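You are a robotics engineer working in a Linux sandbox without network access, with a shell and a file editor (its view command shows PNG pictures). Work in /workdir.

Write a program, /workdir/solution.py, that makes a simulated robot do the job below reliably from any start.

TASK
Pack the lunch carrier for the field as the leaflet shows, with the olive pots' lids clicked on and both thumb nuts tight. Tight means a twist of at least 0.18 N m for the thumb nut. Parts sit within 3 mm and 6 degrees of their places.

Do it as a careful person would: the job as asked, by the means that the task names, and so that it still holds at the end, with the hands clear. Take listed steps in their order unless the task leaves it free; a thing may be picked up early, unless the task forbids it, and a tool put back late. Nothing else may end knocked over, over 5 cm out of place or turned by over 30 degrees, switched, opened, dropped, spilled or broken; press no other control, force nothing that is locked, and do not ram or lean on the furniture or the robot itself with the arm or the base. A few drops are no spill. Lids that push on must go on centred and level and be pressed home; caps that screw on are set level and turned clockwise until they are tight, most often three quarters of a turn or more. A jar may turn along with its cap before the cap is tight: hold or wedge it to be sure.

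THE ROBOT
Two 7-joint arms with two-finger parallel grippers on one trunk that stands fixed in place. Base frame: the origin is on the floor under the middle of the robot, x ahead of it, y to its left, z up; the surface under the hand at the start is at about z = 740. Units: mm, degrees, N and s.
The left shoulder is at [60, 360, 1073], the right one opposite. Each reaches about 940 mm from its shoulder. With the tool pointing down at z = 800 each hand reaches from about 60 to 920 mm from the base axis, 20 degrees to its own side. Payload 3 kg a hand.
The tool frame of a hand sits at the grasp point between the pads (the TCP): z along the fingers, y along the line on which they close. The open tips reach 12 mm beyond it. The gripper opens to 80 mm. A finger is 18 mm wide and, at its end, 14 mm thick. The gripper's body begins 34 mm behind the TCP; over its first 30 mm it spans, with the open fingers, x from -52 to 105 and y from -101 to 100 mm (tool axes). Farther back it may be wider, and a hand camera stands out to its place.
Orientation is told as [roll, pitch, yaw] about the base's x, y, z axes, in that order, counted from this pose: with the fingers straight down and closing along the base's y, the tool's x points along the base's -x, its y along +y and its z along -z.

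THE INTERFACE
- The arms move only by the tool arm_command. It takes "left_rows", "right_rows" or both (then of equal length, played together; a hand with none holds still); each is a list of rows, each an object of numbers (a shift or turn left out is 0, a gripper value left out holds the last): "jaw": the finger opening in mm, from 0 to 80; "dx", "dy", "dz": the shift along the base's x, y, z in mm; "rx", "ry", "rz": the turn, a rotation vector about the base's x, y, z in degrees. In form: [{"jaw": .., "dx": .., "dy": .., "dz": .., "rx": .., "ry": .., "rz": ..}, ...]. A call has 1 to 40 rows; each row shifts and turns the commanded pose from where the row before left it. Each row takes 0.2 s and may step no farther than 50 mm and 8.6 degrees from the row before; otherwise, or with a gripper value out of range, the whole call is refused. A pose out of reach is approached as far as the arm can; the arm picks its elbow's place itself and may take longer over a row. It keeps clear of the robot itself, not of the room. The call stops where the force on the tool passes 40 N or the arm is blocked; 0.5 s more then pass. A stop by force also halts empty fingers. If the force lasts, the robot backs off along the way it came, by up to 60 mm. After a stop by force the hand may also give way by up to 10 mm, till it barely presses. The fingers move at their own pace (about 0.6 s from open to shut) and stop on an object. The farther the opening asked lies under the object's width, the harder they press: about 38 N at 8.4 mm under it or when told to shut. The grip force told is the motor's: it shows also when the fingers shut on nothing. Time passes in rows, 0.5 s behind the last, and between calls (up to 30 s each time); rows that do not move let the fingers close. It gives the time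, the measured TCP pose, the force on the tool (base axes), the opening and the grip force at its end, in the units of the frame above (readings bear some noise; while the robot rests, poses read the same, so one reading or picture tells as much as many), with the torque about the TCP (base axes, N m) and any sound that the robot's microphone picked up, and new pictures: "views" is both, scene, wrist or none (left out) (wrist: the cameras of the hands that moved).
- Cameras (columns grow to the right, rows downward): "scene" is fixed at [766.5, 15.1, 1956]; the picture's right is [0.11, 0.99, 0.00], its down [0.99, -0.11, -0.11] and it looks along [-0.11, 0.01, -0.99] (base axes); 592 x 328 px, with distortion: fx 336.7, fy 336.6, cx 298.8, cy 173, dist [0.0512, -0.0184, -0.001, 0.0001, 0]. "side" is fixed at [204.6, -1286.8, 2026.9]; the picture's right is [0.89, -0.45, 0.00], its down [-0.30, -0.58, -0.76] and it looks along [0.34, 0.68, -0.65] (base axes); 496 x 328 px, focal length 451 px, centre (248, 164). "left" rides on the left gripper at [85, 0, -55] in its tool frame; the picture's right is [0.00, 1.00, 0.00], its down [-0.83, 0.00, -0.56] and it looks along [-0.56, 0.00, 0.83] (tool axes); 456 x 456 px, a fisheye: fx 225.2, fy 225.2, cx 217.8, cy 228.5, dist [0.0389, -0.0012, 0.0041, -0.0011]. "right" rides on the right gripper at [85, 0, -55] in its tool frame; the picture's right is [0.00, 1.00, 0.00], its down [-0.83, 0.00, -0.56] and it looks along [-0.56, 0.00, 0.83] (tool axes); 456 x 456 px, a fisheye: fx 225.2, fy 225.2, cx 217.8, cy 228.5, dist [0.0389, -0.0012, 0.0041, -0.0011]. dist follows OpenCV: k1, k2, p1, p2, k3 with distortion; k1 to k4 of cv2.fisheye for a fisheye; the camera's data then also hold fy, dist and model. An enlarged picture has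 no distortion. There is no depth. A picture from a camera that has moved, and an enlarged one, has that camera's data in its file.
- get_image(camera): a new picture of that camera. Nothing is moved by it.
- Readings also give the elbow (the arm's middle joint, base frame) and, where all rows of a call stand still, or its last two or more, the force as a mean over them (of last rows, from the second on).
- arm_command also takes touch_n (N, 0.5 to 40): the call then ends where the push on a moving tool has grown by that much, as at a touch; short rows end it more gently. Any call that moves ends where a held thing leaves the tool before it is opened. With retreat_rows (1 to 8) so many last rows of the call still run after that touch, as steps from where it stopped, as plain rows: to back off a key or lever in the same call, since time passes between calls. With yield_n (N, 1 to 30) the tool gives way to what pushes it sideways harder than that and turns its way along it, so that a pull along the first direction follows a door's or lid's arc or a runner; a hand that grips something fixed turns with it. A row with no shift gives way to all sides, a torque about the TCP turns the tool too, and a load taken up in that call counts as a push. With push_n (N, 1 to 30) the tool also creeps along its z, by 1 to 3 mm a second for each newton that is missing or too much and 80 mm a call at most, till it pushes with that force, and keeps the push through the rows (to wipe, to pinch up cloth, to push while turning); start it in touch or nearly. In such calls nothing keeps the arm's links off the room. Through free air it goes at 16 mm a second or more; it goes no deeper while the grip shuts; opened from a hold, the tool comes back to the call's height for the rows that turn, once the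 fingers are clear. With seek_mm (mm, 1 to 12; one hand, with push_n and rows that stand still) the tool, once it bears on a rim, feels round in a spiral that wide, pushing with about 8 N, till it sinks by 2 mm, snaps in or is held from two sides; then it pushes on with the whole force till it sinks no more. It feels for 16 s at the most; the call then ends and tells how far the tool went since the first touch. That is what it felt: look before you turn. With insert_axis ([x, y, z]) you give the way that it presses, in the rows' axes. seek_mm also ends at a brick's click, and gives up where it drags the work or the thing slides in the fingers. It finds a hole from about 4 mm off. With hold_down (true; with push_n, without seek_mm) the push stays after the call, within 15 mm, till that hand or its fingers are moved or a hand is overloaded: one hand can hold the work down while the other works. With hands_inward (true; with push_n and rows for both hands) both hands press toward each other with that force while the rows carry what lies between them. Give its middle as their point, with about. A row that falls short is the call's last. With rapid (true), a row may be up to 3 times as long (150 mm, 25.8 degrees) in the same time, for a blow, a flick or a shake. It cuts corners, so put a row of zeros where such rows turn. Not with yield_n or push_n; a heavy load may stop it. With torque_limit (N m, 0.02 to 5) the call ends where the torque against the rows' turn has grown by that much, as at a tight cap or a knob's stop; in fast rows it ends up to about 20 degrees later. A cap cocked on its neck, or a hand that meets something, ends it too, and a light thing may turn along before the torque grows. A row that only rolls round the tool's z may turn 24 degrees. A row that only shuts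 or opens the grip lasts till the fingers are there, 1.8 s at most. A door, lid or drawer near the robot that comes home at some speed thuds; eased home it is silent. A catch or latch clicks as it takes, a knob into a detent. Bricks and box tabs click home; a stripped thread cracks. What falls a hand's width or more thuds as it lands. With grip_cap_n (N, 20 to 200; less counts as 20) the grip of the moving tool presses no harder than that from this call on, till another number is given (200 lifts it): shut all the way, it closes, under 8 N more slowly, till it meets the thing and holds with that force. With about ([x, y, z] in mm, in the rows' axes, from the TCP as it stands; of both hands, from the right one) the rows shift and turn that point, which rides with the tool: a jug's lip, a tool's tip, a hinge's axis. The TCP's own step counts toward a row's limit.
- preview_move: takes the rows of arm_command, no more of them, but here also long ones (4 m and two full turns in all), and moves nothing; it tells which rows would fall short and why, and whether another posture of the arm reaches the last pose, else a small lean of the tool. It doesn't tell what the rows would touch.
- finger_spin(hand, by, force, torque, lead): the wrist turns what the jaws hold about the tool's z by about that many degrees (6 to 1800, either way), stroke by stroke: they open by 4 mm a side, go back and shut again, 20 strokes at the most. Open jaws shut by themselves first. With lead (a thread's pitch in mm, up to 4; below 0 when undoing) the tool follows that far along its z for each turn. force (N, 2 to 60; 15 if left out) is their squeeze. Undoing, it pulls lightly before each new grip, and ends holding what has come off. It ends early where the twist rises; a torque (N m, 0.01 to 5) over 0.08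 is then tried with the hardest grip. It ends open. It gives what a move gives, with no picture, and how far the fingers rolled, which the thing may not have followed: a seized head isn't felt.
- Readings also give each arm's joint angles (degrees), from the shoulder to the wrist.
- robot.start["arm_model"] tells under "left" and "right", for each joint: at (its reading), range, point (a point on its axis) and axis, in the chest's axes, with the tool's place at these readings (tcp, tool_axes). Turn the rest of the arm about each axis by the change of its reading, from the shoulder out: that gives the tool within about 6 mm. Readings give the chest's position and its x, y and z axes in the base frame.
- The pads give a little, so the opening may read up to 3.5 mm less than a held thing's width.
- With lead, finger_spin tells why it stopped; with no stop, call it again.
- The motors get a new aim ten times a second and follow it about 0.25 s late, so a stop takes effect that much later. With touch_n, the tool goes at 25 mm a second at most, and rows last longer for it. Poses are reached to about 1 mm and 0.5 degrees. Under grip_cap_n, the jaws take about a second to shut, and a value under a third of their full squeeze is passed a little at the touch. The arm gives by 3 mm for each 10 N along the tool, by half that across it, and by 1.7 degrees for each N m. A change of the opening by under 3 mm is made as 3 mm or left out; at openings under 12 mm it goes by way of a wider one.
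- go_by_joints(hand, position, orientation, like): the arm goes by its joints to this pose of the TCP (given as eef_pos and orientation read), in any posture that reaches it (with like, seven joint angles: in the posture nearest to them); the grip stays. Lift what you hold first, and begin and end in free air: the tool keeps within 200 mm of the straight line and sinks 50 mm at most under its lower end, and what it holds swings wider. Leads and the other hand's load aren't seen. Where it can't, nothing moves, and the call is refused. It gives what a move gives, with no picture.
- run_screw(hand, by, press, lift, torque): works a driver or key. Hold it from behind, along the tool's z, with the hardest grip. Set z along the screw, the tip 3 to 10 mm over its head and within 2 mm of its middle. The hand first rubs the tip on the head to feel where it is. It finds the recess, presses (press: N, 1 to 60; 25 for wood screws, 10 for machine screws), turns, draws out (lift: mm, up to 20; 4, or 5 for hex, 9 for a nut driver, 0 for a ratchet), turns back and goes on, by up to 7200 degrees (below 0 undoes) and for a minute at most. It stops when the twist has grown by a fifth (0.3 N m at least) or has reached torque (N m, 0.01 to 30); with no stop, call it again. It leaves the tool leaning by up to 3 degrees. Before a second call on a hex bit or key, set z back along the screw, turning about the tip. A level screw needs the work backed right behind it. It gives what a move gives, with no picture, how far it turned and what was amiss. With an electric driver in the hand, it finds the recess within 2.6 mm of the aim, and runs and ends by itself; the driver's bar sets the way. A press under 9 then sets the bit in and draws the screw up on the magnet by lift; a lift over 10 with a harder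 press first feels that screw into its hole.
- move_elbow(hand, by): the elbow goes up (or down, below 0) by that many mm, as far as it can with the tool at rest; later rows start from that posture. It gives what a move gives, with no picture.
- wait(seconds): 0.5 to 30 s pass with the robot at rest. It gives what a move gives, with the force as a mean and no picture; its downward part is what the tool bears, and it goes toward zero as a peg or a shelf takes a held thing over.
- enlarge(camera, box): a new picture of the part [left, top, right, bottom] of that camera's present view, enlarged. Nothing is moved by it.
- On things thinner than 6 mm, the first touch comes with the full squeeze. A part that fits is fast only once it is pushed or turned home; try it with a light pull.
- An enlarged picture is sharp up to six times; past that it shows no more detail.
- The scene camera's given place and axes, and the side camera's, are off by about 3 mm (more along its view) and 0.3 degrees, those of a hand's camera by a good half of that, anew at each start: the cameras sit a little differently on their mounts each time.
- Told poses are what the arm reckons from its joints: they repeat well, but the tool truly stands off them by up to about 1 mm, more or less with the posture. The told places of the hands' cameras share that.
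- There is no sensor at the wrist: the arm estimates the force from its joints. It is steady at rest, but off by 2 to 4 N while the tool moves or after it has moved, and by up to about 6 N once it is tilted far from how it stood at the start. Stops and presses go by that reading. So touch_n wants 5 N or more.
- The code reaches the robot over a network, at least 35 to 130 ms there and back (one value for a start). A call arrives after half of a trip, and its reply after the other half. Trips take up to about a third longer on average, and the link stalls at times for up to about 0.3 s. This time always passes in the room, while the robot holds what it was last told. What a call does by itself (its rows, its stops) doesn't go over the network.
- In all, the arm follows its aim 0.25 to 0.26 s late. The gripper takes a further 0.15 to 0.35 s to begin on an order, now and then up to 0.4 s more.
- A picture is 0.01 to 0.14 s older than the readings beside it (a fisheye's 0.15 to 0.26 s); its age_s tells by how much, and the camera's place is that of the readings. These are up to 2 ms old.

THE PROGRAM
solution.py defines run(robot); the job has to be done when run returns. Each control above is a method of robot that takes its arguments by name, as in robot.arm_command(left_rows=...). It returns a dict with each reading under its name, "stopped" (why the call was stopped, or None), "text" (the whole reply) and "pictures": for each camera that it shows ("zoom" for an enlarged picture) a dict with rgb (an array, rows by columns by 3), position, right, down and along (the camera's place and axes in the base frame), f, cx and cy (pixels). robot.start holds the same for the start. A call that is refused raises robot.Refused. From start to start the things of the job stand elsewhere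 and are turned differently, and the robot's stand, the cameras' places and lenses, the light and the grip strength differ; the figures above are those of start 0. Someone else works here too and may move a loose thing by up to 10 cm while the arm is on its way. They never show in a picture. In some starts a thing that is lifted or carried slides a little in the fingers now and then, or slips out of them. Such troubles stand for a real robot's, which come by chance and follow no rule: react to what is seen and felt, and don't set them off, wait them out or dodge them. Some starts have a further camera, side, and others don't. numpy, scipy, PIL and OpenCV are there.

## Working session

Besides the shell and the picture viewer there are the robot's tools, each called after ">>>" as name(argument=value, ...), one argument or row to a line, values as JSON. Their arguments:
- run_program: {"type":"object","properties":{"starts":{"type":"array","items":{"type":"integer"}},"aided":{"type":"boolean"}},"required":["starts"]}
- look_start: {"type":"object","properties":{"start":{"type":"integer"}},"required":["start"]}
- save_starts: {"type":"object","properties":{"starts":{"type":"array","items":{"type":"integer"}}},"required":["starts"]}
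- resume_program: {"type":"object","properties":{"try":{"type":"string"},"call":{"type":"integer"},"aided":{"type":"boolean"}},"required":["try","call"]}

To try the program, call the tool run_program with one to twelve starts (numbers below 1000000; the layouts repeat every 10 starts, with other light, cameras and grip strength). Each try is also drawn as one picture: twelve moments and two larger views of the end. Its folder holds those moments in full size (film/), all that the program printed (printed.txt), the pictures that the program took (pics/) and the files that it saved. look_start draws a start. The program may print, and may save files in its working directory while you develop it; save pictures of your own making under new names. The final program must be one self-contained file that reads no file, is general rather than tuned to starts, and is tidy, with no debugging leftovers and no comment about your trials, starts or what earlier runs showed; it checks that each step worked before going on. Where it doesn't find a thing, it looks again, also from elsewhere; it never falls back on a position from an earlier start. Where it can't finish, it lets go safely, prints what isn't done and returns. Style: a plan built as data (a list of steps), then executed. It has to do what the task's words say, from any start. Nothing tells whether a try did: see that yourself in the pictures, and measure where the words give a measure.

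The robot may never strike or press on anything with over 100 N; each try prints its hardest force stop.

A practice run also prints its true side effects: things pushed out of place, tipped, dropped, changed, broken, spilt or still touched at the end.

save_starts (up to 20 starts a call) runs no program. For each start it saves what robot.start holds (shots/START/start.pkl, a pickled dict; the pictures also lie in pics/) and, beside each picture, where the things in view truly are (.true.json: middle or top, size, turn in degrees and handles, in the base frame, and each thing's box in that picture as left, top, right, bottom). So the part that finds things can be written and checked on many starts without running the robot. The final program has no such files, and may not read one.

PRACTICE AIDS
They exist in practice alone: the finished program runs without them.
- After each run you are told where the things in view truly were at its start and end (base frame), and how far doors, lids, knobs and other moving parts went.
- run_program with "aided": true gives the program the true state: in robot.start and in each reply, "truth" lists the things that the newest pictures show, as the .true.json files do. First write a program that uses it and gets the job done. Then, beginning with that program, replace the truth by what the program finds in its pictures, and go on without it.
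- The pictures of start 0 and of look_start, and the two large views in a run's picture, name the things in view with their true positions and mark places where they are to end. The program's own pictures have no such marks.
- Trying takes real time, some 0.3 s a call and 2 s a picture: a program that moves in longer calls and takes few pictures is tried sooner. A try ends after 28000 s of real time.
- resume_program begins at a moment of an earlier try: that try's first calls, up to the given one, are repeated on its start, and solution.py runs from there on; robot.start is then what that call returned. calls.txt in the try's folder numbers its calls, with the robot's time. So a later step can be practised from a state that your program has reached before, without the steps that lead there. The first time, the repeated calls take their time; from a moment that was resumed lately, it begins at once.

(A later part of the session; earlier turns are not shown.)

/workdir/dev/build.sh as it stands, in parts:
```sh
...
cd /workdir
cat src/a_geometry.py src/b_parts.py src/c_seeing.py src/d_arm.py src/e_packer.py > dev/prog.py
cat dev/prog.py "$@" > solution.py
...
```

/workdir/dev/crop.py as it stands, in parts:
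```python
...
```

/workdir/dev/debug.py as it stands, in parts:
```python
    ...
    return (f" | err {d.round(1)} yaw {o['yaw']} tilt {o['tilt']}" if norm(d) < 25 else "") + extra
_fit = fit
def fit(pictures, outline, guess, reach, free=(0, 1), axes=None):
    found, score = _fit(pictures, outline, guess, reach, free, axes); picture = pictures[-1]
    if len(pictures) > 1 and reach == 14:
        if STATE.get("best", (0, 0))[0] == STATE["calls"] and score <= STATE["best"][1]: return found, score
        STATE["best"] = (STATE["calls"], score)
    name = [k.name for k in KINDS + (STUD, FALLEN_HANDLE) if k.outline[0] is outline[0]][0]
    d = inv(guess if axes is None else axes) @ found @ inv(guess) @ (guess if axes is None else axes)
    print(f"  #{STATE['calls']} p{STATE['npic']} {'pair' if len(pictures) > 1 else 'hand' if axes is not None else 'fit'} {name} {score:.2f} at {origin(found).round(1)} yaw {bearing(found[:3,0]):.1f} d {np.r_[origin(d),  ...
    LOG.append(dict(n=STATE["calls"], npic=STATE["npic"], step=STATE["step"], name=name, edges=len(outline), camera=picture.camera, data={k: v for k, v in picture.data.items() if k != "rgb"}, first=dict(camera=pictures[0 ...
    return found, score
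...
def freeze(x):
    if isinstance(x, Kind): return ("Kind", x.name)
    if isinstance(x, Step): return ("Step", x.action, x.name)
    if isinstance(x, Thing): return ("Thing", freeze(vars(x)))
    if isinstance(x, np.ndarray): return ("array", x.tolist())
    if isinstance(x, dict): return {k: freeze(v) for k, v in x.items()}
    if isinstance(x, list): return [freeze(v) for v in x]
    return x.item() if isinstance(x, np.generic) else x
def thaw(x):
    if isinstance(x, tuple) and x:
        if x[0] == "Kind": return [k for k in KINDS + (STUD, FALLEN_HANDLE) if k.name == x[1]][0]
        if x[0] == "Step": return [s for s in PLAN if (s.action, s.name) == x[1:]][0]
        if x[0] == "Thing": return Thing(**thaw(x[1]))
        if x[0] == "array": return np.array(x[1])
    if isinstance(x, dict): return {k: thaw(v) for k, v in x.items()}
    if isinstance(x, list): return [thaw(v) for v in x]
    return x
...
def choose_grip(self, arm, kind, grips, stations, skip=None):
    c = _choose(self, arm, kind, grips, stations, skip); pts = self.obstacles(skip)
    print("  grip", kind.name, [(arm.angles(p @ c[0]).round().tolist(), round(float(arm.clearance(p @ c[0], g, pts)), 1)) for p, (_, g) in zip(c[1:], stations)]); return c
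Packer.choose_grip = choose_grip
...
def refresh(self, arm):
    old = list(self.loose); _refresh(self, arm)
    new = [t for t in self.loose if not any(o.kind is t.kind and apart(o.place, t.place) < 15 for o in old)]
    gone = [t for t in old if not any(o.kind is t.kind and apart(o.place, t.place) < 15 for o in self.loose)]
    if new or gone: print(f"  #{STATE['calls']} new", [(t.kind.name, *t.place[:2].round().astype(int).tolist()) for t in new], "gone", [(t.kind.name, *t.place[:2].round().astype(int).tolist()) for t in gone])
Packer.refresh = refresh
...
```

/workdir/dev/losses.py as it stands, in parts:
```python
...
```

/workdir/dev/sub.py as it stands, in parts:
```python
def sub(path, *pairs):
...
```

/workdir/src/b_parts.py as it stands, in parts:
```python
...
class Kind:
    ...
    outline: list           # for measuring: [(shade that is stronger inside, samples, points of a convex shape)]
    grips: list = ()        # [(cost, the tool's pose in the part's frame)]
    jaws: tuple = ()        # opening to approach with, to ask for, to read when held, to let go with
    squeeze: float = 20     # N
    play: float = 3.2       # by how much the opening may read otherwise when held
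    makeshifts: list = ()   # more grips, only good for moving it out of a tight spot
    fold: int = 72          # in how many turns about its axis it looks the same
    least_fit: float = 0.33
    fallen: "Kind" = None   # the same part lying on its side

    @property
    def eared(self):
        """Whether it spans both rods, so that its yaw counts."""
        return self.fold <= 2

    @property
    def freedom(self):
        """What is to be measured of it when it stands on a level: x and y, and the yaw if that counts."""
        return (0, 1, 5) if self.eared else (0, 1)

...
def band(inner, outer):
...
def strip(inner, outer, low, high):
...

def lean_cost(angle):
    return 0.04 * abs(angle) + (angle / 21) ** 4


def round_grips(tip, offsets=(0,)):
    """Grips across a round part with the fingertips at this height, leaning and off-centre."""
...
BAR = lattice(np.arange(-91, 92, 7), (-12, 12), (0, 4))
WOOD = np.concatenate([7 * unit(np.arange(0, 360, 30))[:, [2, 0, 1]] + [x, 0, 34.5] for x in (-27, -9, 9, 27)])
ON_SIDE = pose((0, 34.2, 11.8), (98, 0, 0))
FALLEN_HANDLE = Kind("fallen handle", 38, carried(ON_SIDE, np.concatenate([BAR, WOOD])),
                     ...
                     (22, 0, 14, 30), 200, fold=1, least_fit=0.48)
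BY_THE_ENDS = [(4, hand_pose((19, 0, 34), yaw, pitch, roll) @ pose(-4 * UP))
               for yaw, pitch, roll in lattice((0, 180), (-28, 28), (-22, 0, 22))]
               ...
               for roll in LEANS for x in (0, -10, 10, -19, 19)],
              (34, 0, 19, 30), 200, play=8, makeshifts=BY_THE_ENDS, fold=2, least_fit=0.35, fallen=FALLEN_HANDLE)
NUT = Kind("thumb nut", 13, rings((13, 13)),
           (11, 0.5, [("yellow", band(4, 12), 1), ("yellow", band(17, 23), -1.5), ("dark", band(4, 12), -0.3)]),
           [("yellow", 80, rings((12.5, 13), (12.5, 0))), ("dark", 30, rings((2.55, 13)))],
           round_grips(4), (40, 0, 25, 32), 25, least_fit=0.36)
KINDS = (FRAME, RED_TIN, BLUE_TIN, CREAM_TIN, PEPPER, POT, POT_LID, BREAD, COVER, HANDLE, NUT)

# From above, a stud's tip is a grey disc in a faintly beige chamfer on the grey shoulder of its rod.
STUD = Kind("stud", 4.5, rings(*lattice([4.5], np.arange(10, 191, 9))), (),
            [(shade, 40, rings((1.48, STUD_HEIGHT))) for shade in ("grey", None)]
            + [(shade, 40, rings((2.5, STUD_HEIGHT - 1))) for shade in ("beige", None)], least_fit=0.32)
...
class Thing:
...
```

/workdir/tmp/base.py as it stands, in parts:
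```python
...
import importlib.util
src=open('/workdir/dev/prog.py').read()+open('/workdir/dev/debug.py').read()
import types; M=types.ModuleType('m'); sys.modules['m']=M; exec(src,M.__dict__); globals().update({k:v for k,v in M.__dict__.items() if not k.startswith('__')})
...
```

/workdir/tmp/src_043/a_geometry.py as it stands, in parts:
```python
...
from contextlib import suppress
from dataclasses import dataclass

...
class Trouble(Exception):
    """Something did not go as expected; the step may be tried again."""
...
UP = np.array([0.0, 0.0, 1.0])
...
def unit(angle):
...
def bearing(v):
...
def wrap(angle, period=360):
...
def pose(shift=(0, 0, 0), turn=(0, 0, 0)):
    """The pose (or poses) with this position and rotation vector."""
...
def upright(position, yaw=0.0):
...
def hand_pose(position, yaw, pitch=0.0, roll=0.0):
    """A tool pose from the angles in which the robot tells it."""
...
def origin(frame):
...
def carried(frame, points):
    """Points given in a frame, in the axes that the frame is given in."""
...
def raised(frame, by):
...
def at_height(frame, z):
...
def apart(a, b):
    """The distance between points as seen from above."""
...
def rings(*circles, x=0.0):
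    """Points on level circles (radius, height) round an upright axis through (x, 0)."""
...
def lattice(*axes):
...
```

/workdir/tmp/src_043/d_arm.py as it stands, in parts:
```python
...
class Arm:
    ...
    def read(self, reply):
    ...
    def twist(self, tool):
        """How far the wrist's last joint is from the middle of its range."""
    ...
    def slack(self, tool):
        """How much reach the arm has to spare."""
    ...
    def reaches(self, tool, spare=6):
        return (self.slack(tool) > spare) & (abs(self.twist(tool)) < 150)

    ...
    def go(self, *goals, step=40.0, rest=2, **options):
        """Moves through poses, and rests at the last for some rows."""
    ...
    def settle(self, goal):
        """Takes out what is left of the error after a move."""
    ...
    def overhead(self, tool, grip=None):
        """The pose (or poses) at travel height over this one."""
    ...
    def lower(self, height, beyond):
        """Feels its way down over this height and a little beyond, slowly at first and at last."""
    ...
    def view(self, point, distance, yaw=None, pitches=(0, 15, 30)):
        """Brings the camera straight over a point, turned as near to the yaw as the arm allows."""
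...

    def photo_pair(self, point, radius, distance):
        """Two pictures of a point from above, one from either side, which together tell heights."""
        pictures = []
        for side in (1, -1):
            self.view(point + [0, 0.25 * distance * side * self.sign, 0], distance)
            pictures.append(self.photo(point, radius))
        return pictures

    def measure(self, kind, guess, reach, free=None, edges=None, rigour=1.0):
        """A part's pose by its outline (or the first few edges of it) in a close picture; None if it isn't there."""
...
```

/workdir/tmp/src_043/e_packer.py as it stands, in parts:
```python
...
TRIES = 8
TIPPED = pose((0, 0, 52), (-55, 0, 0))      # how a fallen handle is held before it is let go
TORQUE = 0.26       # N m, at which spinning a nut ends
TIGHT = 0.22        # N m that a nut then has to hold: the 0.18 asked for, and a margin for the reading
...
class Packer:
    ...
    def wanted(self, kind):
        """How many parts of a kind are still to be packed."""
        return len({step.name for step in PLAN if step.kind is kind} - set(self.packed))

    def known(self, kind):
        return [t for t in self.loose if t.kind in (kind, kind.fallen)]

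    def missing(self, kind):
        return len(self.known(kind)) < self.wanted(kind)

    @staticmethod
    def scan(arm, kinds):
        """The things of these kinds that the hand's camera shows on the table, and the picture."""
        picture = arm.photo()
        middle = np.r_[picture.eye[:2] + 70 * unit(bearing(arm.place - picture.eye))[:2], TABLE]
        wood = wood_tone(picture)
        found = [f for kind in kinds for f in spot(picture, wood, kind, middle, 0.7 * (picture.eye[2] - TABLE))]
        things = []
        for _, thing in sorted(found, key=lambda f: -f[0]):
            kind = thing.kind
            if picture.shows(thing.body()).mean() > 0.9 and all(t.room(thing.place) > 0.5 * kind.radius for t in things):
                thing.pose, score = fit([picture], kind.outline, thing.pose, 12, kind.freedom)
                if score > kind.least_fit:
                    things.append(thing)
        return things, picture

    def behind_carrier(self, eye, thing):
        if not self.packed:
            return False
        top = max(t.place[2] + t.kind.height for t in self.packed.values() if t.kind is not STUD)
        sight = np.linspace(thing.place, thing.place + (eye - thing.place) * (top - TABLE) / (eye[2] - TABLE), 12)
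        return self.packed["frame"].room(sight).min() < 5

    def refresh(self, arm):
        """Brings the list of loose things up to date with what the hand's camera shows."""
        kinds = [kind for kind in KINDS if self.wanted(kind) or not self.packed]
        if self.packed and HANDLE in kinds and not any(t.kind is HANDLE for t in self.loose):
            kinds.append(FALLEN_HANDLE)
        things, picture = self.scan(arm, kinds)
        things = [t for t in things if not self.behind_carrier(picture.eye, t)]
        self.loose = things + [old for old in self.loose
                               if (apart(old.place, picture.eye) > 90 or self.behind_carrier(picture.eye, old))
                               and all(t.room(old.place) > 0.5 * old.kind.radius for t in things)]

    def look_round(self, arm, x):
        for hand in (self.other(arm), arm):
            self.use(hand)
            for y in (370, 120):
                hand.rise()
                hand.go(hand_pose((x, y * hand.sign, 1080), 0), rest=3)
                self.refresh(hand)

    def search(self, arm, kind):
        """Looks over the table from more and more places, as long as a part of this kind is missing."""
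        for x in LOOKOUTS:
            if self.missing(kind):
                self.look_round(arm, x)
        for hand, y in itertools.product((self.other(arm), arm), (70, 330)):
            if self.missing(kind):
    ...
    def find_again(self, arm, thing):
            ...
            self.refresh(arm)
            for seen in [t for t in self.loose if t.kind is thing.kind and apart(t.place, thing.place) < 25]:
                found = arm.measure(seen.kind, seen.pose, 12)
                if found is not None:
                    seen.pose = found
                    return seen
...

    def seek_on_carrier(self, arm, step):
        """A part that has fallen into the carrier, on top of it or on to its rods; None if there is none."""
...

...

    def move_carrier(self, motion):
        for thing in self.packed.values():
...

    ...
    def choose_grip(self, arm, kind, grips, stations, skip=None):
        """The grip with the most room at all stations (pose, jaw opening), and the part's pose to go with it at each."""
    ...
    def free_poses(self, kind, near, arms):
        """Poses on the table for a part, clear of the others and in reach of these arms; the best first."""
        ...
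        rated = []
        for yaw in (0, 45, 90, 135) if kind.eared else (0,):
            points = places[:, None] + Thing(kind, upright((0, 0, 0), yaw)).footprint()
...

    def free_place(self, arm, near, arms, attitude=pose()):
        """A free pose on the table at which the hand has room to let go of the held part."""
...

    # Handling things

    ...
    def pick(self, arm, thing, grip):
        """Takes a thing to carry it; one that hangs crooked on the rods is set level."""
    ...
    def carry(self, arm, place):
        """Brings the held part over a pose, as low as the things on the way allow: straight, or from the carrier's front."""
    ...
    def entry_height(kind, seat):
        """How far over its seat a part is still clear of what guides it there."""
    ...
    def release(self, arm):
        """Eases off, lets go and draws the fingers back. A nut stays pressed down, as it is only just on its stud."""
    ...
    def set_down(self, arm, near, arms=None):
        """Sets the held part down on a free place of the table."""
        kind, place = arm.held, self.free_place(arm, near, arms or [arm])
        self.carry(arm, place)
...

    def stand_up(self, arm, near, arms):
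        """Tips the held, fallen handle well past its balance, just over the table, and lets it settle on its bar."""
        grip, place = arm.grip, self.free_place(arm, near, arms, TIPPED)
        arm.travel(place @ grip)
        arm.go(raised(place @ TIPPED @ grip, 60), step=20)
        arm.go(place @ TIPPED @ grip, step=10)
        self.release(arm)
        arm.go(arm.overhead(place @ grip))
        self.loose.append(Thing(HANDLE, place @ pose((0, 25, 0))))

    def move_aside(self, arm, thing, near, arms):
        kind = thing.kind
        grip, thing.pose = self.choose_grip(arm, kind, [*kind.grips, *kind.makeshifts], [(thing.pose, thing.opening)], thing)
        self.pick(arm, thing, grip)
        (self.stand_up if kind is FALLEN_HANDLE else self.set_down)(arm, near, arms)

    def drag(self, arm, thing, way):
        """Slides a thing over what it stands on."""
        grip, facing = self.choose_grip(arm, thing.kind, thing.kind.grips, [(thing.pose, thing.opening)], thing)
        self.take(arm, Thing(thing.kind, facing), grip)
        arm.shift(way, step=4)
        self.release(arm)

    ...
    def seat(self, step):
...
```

View /workdir/tmp/m.png

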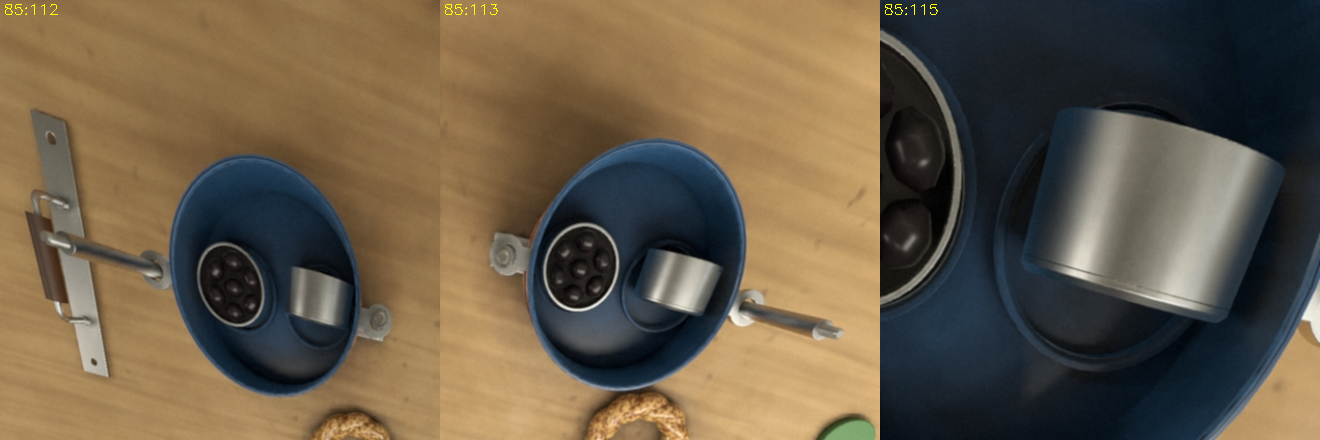

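```bash
cd /workdir && grep -n "left the fingers" runs/034_start24/dbg.txt runs/032_start56/dbg.txt | head; python3 dev/losses.py 034_start24 032_start56; python3 dev/crop.py 034_start24:480:747,-113,764 032_start56:330:620,182,760; cat dev/inject.py | head -50
```

```text
runs/034_start24/dbg.txt:82:put red tin: the red tin has left the fingers
runs/034_start24/dbg.txt:195:put near right pepper: the pepper has left the fingers
runs/034_start24/dbg.txt:256:put near left pepper: the pepper has left the fingers
runs/034_start24/dbg.txt:333:put left pot: the olive pot has left the fingers
runs/032_start56/dbg.txt:122:put far left pepper: the pepper has left the fingers
032_start56 #173 37.6 [589.9, 195.3, 773.2] after 3.4 at [589.2, 195.2, 978.8] 30.0  thud
034_start24 #75 4.8 [744.1, 254.2, 787.8] after 2.5 at [743.7, 243.8, 892.9] 0.0  
034_start24 #228 38.0 [606.9, 291.0, 772.4] after 2.3 at [613.2, 208.8, 790.2] 29.6  
034_start24 #312 38.4 [644.3, 358.5, 773.0] after 4.8 at [638.6, 26.8, 823.5] 29.6  
034_start24 #390 47.2 [699.1, -209.8, 771.7] after 3.6 at [728.0, -104.4, 968.7] 41.2  thud

# ======================= injected drops
import os
_insert = Packer.insert
INJ = {}
def insert(self, arm, seat):
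    if not INJ:
        key = int(self.robot.start["pictures"]["left"]["rgb"].sum(dtype=np.int64))
        INJ["rng"] = np.random.default_rng(int(key * 10) + SALT); INJ["on"] = key not in NATURAL; print("  key", key, INJ["on"])
    rng, kind = INJ["rng"], arm.held
    if INJ["on"] and STATE["step"] not in INJ:
        INJ[STATE["step"]] = 1
        if rng.random() < CHANCE.get(kind.name, 0.5):
            goal = seat @ arm.grip; top = arm.overhead(goal); back = unit(bearing(arm.place - origin(top)))
            if rng.random() < 0.55:
                d = rng.uniform(0, 90); arm.travel(pose(d * back) @ top); how = f"short {d:.0f}"
            else:
                h = rng.uniform(self.entry_height(kind, seat), origin(top - goal)[2]); arm.travel(goal); arm.descend(raised(goal, h)); how = f"over {h:.0f}"
            print("  INJECT", kind.name, how)
            arm.held = arm.grip = None; arm.jaw(kind.jaws[0]); self.robot.wait(seconds=1.5)
            t = self.robot.get_image(camera="scene").get("truth") or []
            print("  LANDED", [(o["centre"], o["tilt"]) for o in t if o["name"] == NAMES[kind.name] and apart(o["centre"], origin(goal)) < 170])
            raise Trouble(f"INJ {kind.name}")
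    return _insert(self, arm, seat)
Packer.insert = insert
NAMES = {"frame":"carrier frame","red tin":"red lunch tin","blue tin":"blue lunch tin","cream tin":"cream lunch tin","pepper":"stuffed pepper","olive pot":"olive pot","pot lid":"olive pot lid","bread":"sesame bread ring","carrier lid":"carrier lid","handle":"carrier handle","thumb nut":"thumb nut"}
TRIES = 4
```

View /workdir/tmp/m.png

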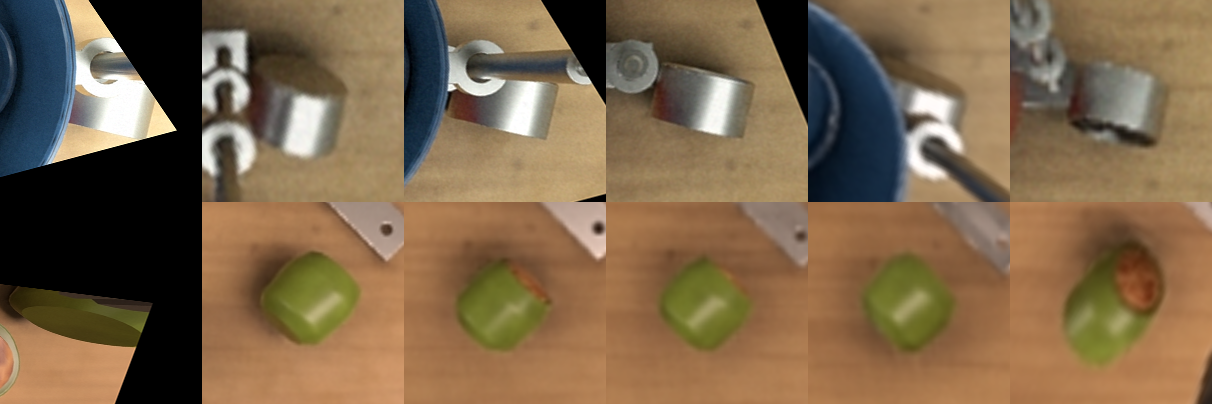

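```bash
cd /workdir/dev && cat sub.py && python3 - <<'E'
from sub import sub
s=open('/workdir/src/b_parts.py').read()
a=s.index('ON_SIDE = pose('); b=s.index('BY_THE_ENDS = [')
s=s[:a]+s[b:]
open('/workdir/src/b_parts.py','w').write(s)
sub('b_parts.py',
("""    fallen: "Kind" = None   # the same part lying on its side
""","""    tipped: np.ndarray = None   # if it has fallen over: its pose past the balance, from which it settles the right way up
"""),
("""        \"\"\"Whether it spans both rods, so that its yaw counts.\"\"\"
        return self.fold <= 2
""","""        \"\"\"Whether it spans both rods.\"\"\"
        return self.fold <= 2 and self.body[:, 0].max() > 60
"""),
("return (0, 1, 5) if self.eared else (0, 1)","return (0, 1, 5) if self.fold <= 2 else (0, 1)"),
(", least_fit=0.35, fallen=FALLEN_HANDLE)",", least_fit=0.35)"),
("""
# From above, a stud's tip""","""
# The same parts as they may lie after a fall. Pots and peppers then have their mouths along x.
ANY_WAY = [(5 + cost, upright(0 * UP, yaw) @ grip) for yaw in range(0, 360, 15) for cost, grip in round_grips(20)]
FALLEN_PEPPER = replace(
    PEPPER, body=rings((20.5, 20), (15, 40)), fold=1, least_fit=0.3,
    marks=(20, 0.45, [("yellow", band(0, 16), 0.7), ("yellow", band(25, 29), -0.5)]),
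    outline=laid(pose((-19, 0, 20.5), (0, 90, 0)), PEPPER.outline),
    grips=[(0, hand_pose(22 * UP, 180, -22)), (1, hand_pose(22 * UP, 0, 44))], makeshifts=ANY_WAY,
    jaws=(55, 28, 37.5, 46), play=5, tipped=pose((19, 0, 16), (0, -68, 0)))
FALLEN_POT = replace(
    POT, body=rings((26, 24), (18, 48)), fold=1, least_fit=0.3,
    marks=(36, 0.3, [("cool", strip(0, 11, -15, 15), 0.55), ("cool", strip(18, 24, -15, 15), -0.3), ("cool", band(30, 36), -0.4)]),
    outline=laid(pose((-14, 0, 24), (0, 90, 0)), [(None, 100, rings((24, 0), (24, 28))), ("dark", 40, rings((22.4, 28)))]),
    grips=[(0.05 * abs(pitch + 15), hand_pose(27 * UP, yaw, pitch)) for yaw, pitch in ((180, -25), (180, -15), (180, 0), (0, 25), (0, 40))],
    makeshifts=[(cost, grip) for cost, grip in ANY_WAY if abs(wrap(bearing(grip[:3, 1]), 90)) < 20],
    jaws=(62, 20, 38, 55), play=12, tipped=pose((18, 0, 12), (0, -50, 0)))
UPTURNED_POT = replace(
    POT, marks=(28, 0.4, [("cool", band(0, 22), 0.5), ("pale", band(0, 20), 0.3), ("cool", band(28, 34), -1)]),
    outline=[(None, 100, rings((23.5, 28)))], least_fit=0.4,
    grips=[(0, hand_pose(19 * UP, 180, -27))], makeshifts=[(5 + cost, grip) for cost, grip in POT.grips],
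    tipped=pose((14, 0, 24.5), (0, -78, 0)))
ON_SIDE = pose((0, 34.2, 11.8), (98, 0, 0))
FALLEN_HANDLE = replace(
    HANDLE, radius=38, body=carried(ON_SIDE, np.concatenate([BAR, WOOD])), fold=1, least_fit=0.48,
    marks=(10, 0.77, [("dark", strip(0, 24, -4, 4), 0.54), ("dark", strip(0, 24, -22, -14), -0.54),
                      ("cool", strip(0, 86, 30, 34), 0.46), ("cool", strip(50, 86, 0, 16), -0.46)]),
    outline=laid(ON_SIDE, [("cool", 120, BAR[BAR[:, 1] > 0]), ("dark", 80, WOOD)]),
    grips=[(0.1 * abs(x), hand_pose((x, 0, 14), yaw)) for yaw in (0, 180) for x in (0, -12, 12)], makeshifts=(),
    jaws=(22, 0, 14, 30), play=3.2, tipped=pose((0, 0, 52), (-55, 0, 0)))
FALLEN = (FALLEN_PEPPER, FALLEN_POT, UPTURNED_POT, FALLEN_HANDLE)

# From above, a stud's tip"""),
("""def lean_cost(angle):""","""def laid(attitude, outline):
    return [(shade, count, carried(attitude, points)) for shade, count, points in outline]


def lean_cost(angle):"""))
sub('a_geometry.py',("from dataclasses import dataclass","from dataclasses import dataclass, replace"))
sub('d_arm.py',
("""    def photo_pair(self, point, radius, distance):
        \"\"\"Two pictures of a point from above, one from either side, which together tell heights.\"\"\"
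        pictures = []
        for side in (1, -1):
            self.view(point + [0, 0.25 * distance * side * self.sign, 0], distance)
""","""    def photos_round(self, point, radius, distance):
        \"\"\"Pictures of a point from three sides, which together tell heights and which way a thing faces.\"\"\"
        pictures = []
        for side in (70, 180, 290):
            self.view(point + 0.28 * distance * unit(side * self.sign), distance)
"""),
("""        return (self.slack(tool) > spare) & (abs(self.twist(tool)) < 150)""",
"""        \"\"\"Whether arm and wrist allow a pose; a hand that leans far uses up some of the wrist's range.\"\"\"
        return (self.slack(tool) > spare) & (abs(self.twist(tool)) < np.minimum(150, -172 * tool[..., 2, 2]))"""))
sub('e_packer.py',
("""TIPPED = pose((0, 0, 52), (-55, 0, 0))      # how a fallen handle is held before it is let go
""",""),
("return [t for t in self.loose if t.kind in (kind, kind.fallen)]","return [t for t in self.loose if t.kind.name == kind.name]"),
("""        if self.packed and HANDLE in kinds and not any(t.kind is HANDLE for t in self.loose):
            kinds.append(FALLEN_HANDLE)
        things, picture = self.scan(arm, kinds)
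""","""        lacking = [kind.name for kind in kinds if self.packed and sum(t.kind is kind for t in self.loose) < self.wanted(kind)]
        things, picture = self.scan(arm, kinds + [kind for kind in FALLEN if kind.name in lacking])
"""),
("""            for seen in [t for t in self.loose if t.kind is thing.kind and apart(t.place, thing.place) < 25]:
                found = arm.measure(seen.kind, seen.pose, 12)
                if found is not None:
""","""            for seen in [t for t in self.known(thing.kind) if apart(t.place, thing.place) < 25]:
                found = self.examine(arm, seen) if seen.kind.fold == 1 else arm.measure(seen.kind, seen.pose, 12)
                if found is not None:
"""),
(("    def seek_on_carrier(self, arm, step):","    def move_carrier(self, motion):"),'''    @staticmethod
    def examine(arm, thing):
        """The pose of a fallen part on the table, whichever way it faces; None if it isn't there."""
        kind = thing.kind
        pictures = arm.photos_round(thing.place + 20 * UP, np.ptp(kind.body[:, 0]) / 2 + 15, 260)
        guesses = thing.pose @ upright(0 * UP, np.arange(0, 360, 20))
        found, score = max((fit(pictures, kind.outline, guess, 10, kind.freedom) for guess in guesses), key=lambda f: f[1])
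        return found if score > kind.least_fit else None

    def seek_on_carrier(self, arm, step):
        """A part that has fallen into the carrier, on top of it or on to its rods; None if there is none."""
        middle = at_height(self.packed["frame"].pose, origin(self.seat(step))[2])
        top = origin(middle) + step.kind.height * UP
        pictures = arm.photos_round(top, 105, max(200, 1130 - top[2]))
        matches = [self.match(arm, kind, middle, pictures) for kind in KINDS + FALLEN if kind.name == step.kind.name]
        merit, thing = max(matches, key=lambda m: m[0])
        return thing if merit > 1.3 else None

    def match(self, arm, kind, middle, pictures):
        """What looks most like a stray part of this kind round the carrier's middle, and its score over the least."""
        def is_new(found):
            return all(apart(t.place, origin(found)) > 20 for t in self.packed.values() if t.kind.name == kind.name)

        if kind.eared:
            hanging = lattice(np.arange(10, self.entry_height(kind, middle), 12), (-8, 0, 8))
            guesses = [*upright(0 * UP, np.arange(-80, 81, 10)), *(pose(z * UP, (0, tilt, 0)) for z, tilt in hanging)]
        else:
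            span = 80 if kind is NUT else 20 if kind.radius > 50 else 40
            places = lattice(np.arange(-span, span + 1, 20), np.arange(-40, 41, 20), (0, -22))
            guesses = [upright(place, yaw) for place in places for yaw in np.arange(0, 180 / kind.fold, 30)]
        fits = [fit(pictures, kind.outline, middle @ guess, 14, (0, 1, 5 if kind.fold <= 2 else 2)) for guess in guesses]
        found, score = max(fits, key=lambda f: f[1] * is_new(f[0]))
        if kind.radius < 40 and not kind.eared:
            pictures = arm.photos_round(origin(found) + kind.height * UP, kind.radius + 15, 130)
            guesses = found @ upright(0 * UP, np.arange(0, 360 / kind.fold, 20))
            found, score = max((fit(pictures, kind.outline, guess, 10, (0, 1, 2)) for guess in guesses), key=lambda f: f[1])
        for reach in (10, 5, 2):
            free = (0, 1, 2, 5) if kind in FALLEN else range(6 if kind.eared else 5)
            found, score = fit(pictures, kind.outline, found, reach, free, found @ pose(0.8 * kind.height * UP))
        return is_new(found) * score / kind.least_fit, Thing(kind, found)

'''),
("for yaw in (0, 45, 90, 135) if kind.eared else (0,):","for yaw in np.arange(0, 360 / kind.fold, 45):"),
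(("    def free_place(self, arm, near, arms, attitude=pose()):","    # Handling things"),'''    def free_place(self, arm, near, arms, grip):
        """A free pose on the table at which the hand, set to it by this grip, has room to let go of the held part."""
        kind = arm.held
        for place in self.free_poses(kind, near, arms)[:240:3]:
            with suppress(Trouble):
                return self.choose_grip(arm, kind, [(0, grip)], [(place, max(kind.jaws[2:]))])[1]
        raise Trouble(f"there is no free place for the {kind.name}")

'''),
("kind, place = arm.held, self.free_place(arm, near, arms or [arm])","kind, place = arm.held, self.free_place(arm, near, arms or [arm], arm.grip)"),
(("    def stand_up(self, arm, near, arms):","    def drag(self, arm, thing, way):"),'''    def stand_up(self, arm, near, arms):
        """Tips the held, fallen part well past its balance, just over the table, and lets it settle."""
        kind, grip = arm.held, arm.grip
        place = self.free_place(arm, near, arms, kind.tipped @ grip)
        self.carry(arm, place)
        arm.go(*(raised(place @ kind.tipped @ grip, height) for height in (60, 12)), step=20)
        arm.lower(12, 0)
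        self.release(arm)
        arm.go(arm.overhead(place @ grip))
        self.loose.append(Thing(kind, place))

    def move_aside(self, arm, thing, near, arms):
        """Takes a thing to a free place of the table, and stands it up there if it has fallen and the grip allows."""
        kind = thing.kind
        grip, thing.pose = self.choose_grip(arm, kind, [*kind.grips, *kind.makeshifts], [(thing.pose, thing.opening)], thing)
        self.pick(arm, thing, grip)
        if kind in FALLEN and any(grip is proper for _, proper in kind.grips):
            self.stand_up(arm, near, arms)
        else:
            self.set_down(arm, near, arms)

'''))
E
cd /workdir && python3 - <<'E'
s=open('/workdir/dev/debug.py').read()
s=s.replace('''name = [k.name for k in KINDS + (STUD, FALLEN_HANDLE) if k.outline[0] is outline[0]][0]''','''name = [label(k) for k in KINDS + (STUD,) + FALLEN if k.outline[0] is outline[0]][0]''')
s=s.replace('_fit = fit\n','def label(k): return ("upturned " if k is UPTURNED_POT else "fallen " if k in FALLEN else "") + k.name\n_fit = fit\n')
s=s.replace('return ("Kind", x.name)','return ("Kind", label(x))').replace('[k for k in KINDS + (STUD, FALLEN_HANDLE) if k.name == x[1]][0]','[k for k in KINDS + (STUD,) + FALLEN if label(k) == x[1]][0]')
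s=s.replace('[(t.kind.name, *t.place','[(label(t.kind), *t.place').replace('print("  grip", kind.name,','print("  grip", label(kind),')
s=s.replace('''    if len(pictures) > 1 and reach == 14:
        if STATE.get("best", (0, 0))[0] == STATE["calls"] and score <= STATE["best"][1]: return found, score
        STATE["best"] = (STATE["calls"], score)''','''    if len(pictures) > 1 and axes is None:
        if STATE.get("best", (0, 0))[0] == (STATE["calls"], id(outline)) and score <= STATE["best"][1] + 0.005: return found, score
        STATE["best"] = ((STATE["calls"], id(outline)), score)''')
open('/workdir/dev/debug.py','w').write(s)
E
dev/build.sh && python3 -c "
import solution; print('ok')"; grep -n "def move_carrier\|# Handling things\|def drag" src/e_packer.py
```

```text
def sub(path, *pairs):
    path='/workdir/src/'+path if '/' not in path else path
    s=open(path).read()
    for a,b in pairs:
        if isinstance(a,tuple):
            i=s.index(a[0]); j=s.index(a[1],i) if a[1] else len(s); s=s[:i]+b+s[j:]
        else:
            assert s.count(a)==1, (s.count(a), a)
            s=s.replace(a,b)
    open(path,'w').write(s)
1385 solution.py
ok
238:    def move_carrier(self, motion):
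347:    # Handling things
461:    def drag(self, arm, thing, way):
```

```bash
cd /workdir; ls; ls dev src; wc -l src/*.py solution.py
```

```text
__pycache__
dev
pics
runs
shots
solution.py
src
start0
tmp
dev:
aid.py
base0.py
base1.py
build.sh
cal0.py
catches.py
core1.py
crop.py
data.py
debug.py
drops.py
fake.py
fit.py
geo.py
geo2.py
inject.py
lg.sh
losses.py
mont.py
prog.py
raw.py
resume.py
see.py
show.py
slides.py
spins.py
sub.py
t.py
tq.py
tx.py
util.py
vis.py

src:
a_geometry.py
b_parts.py
c_seeing.py
d_arm.py
e_packer.py
    97 src/a_geometry.py
   196 src/b_parts.py
   177 src/c_seeing.py
   262 src/d_arm.py
   653 src/e_packer.py
  1385 solution.py
  2770 total
```

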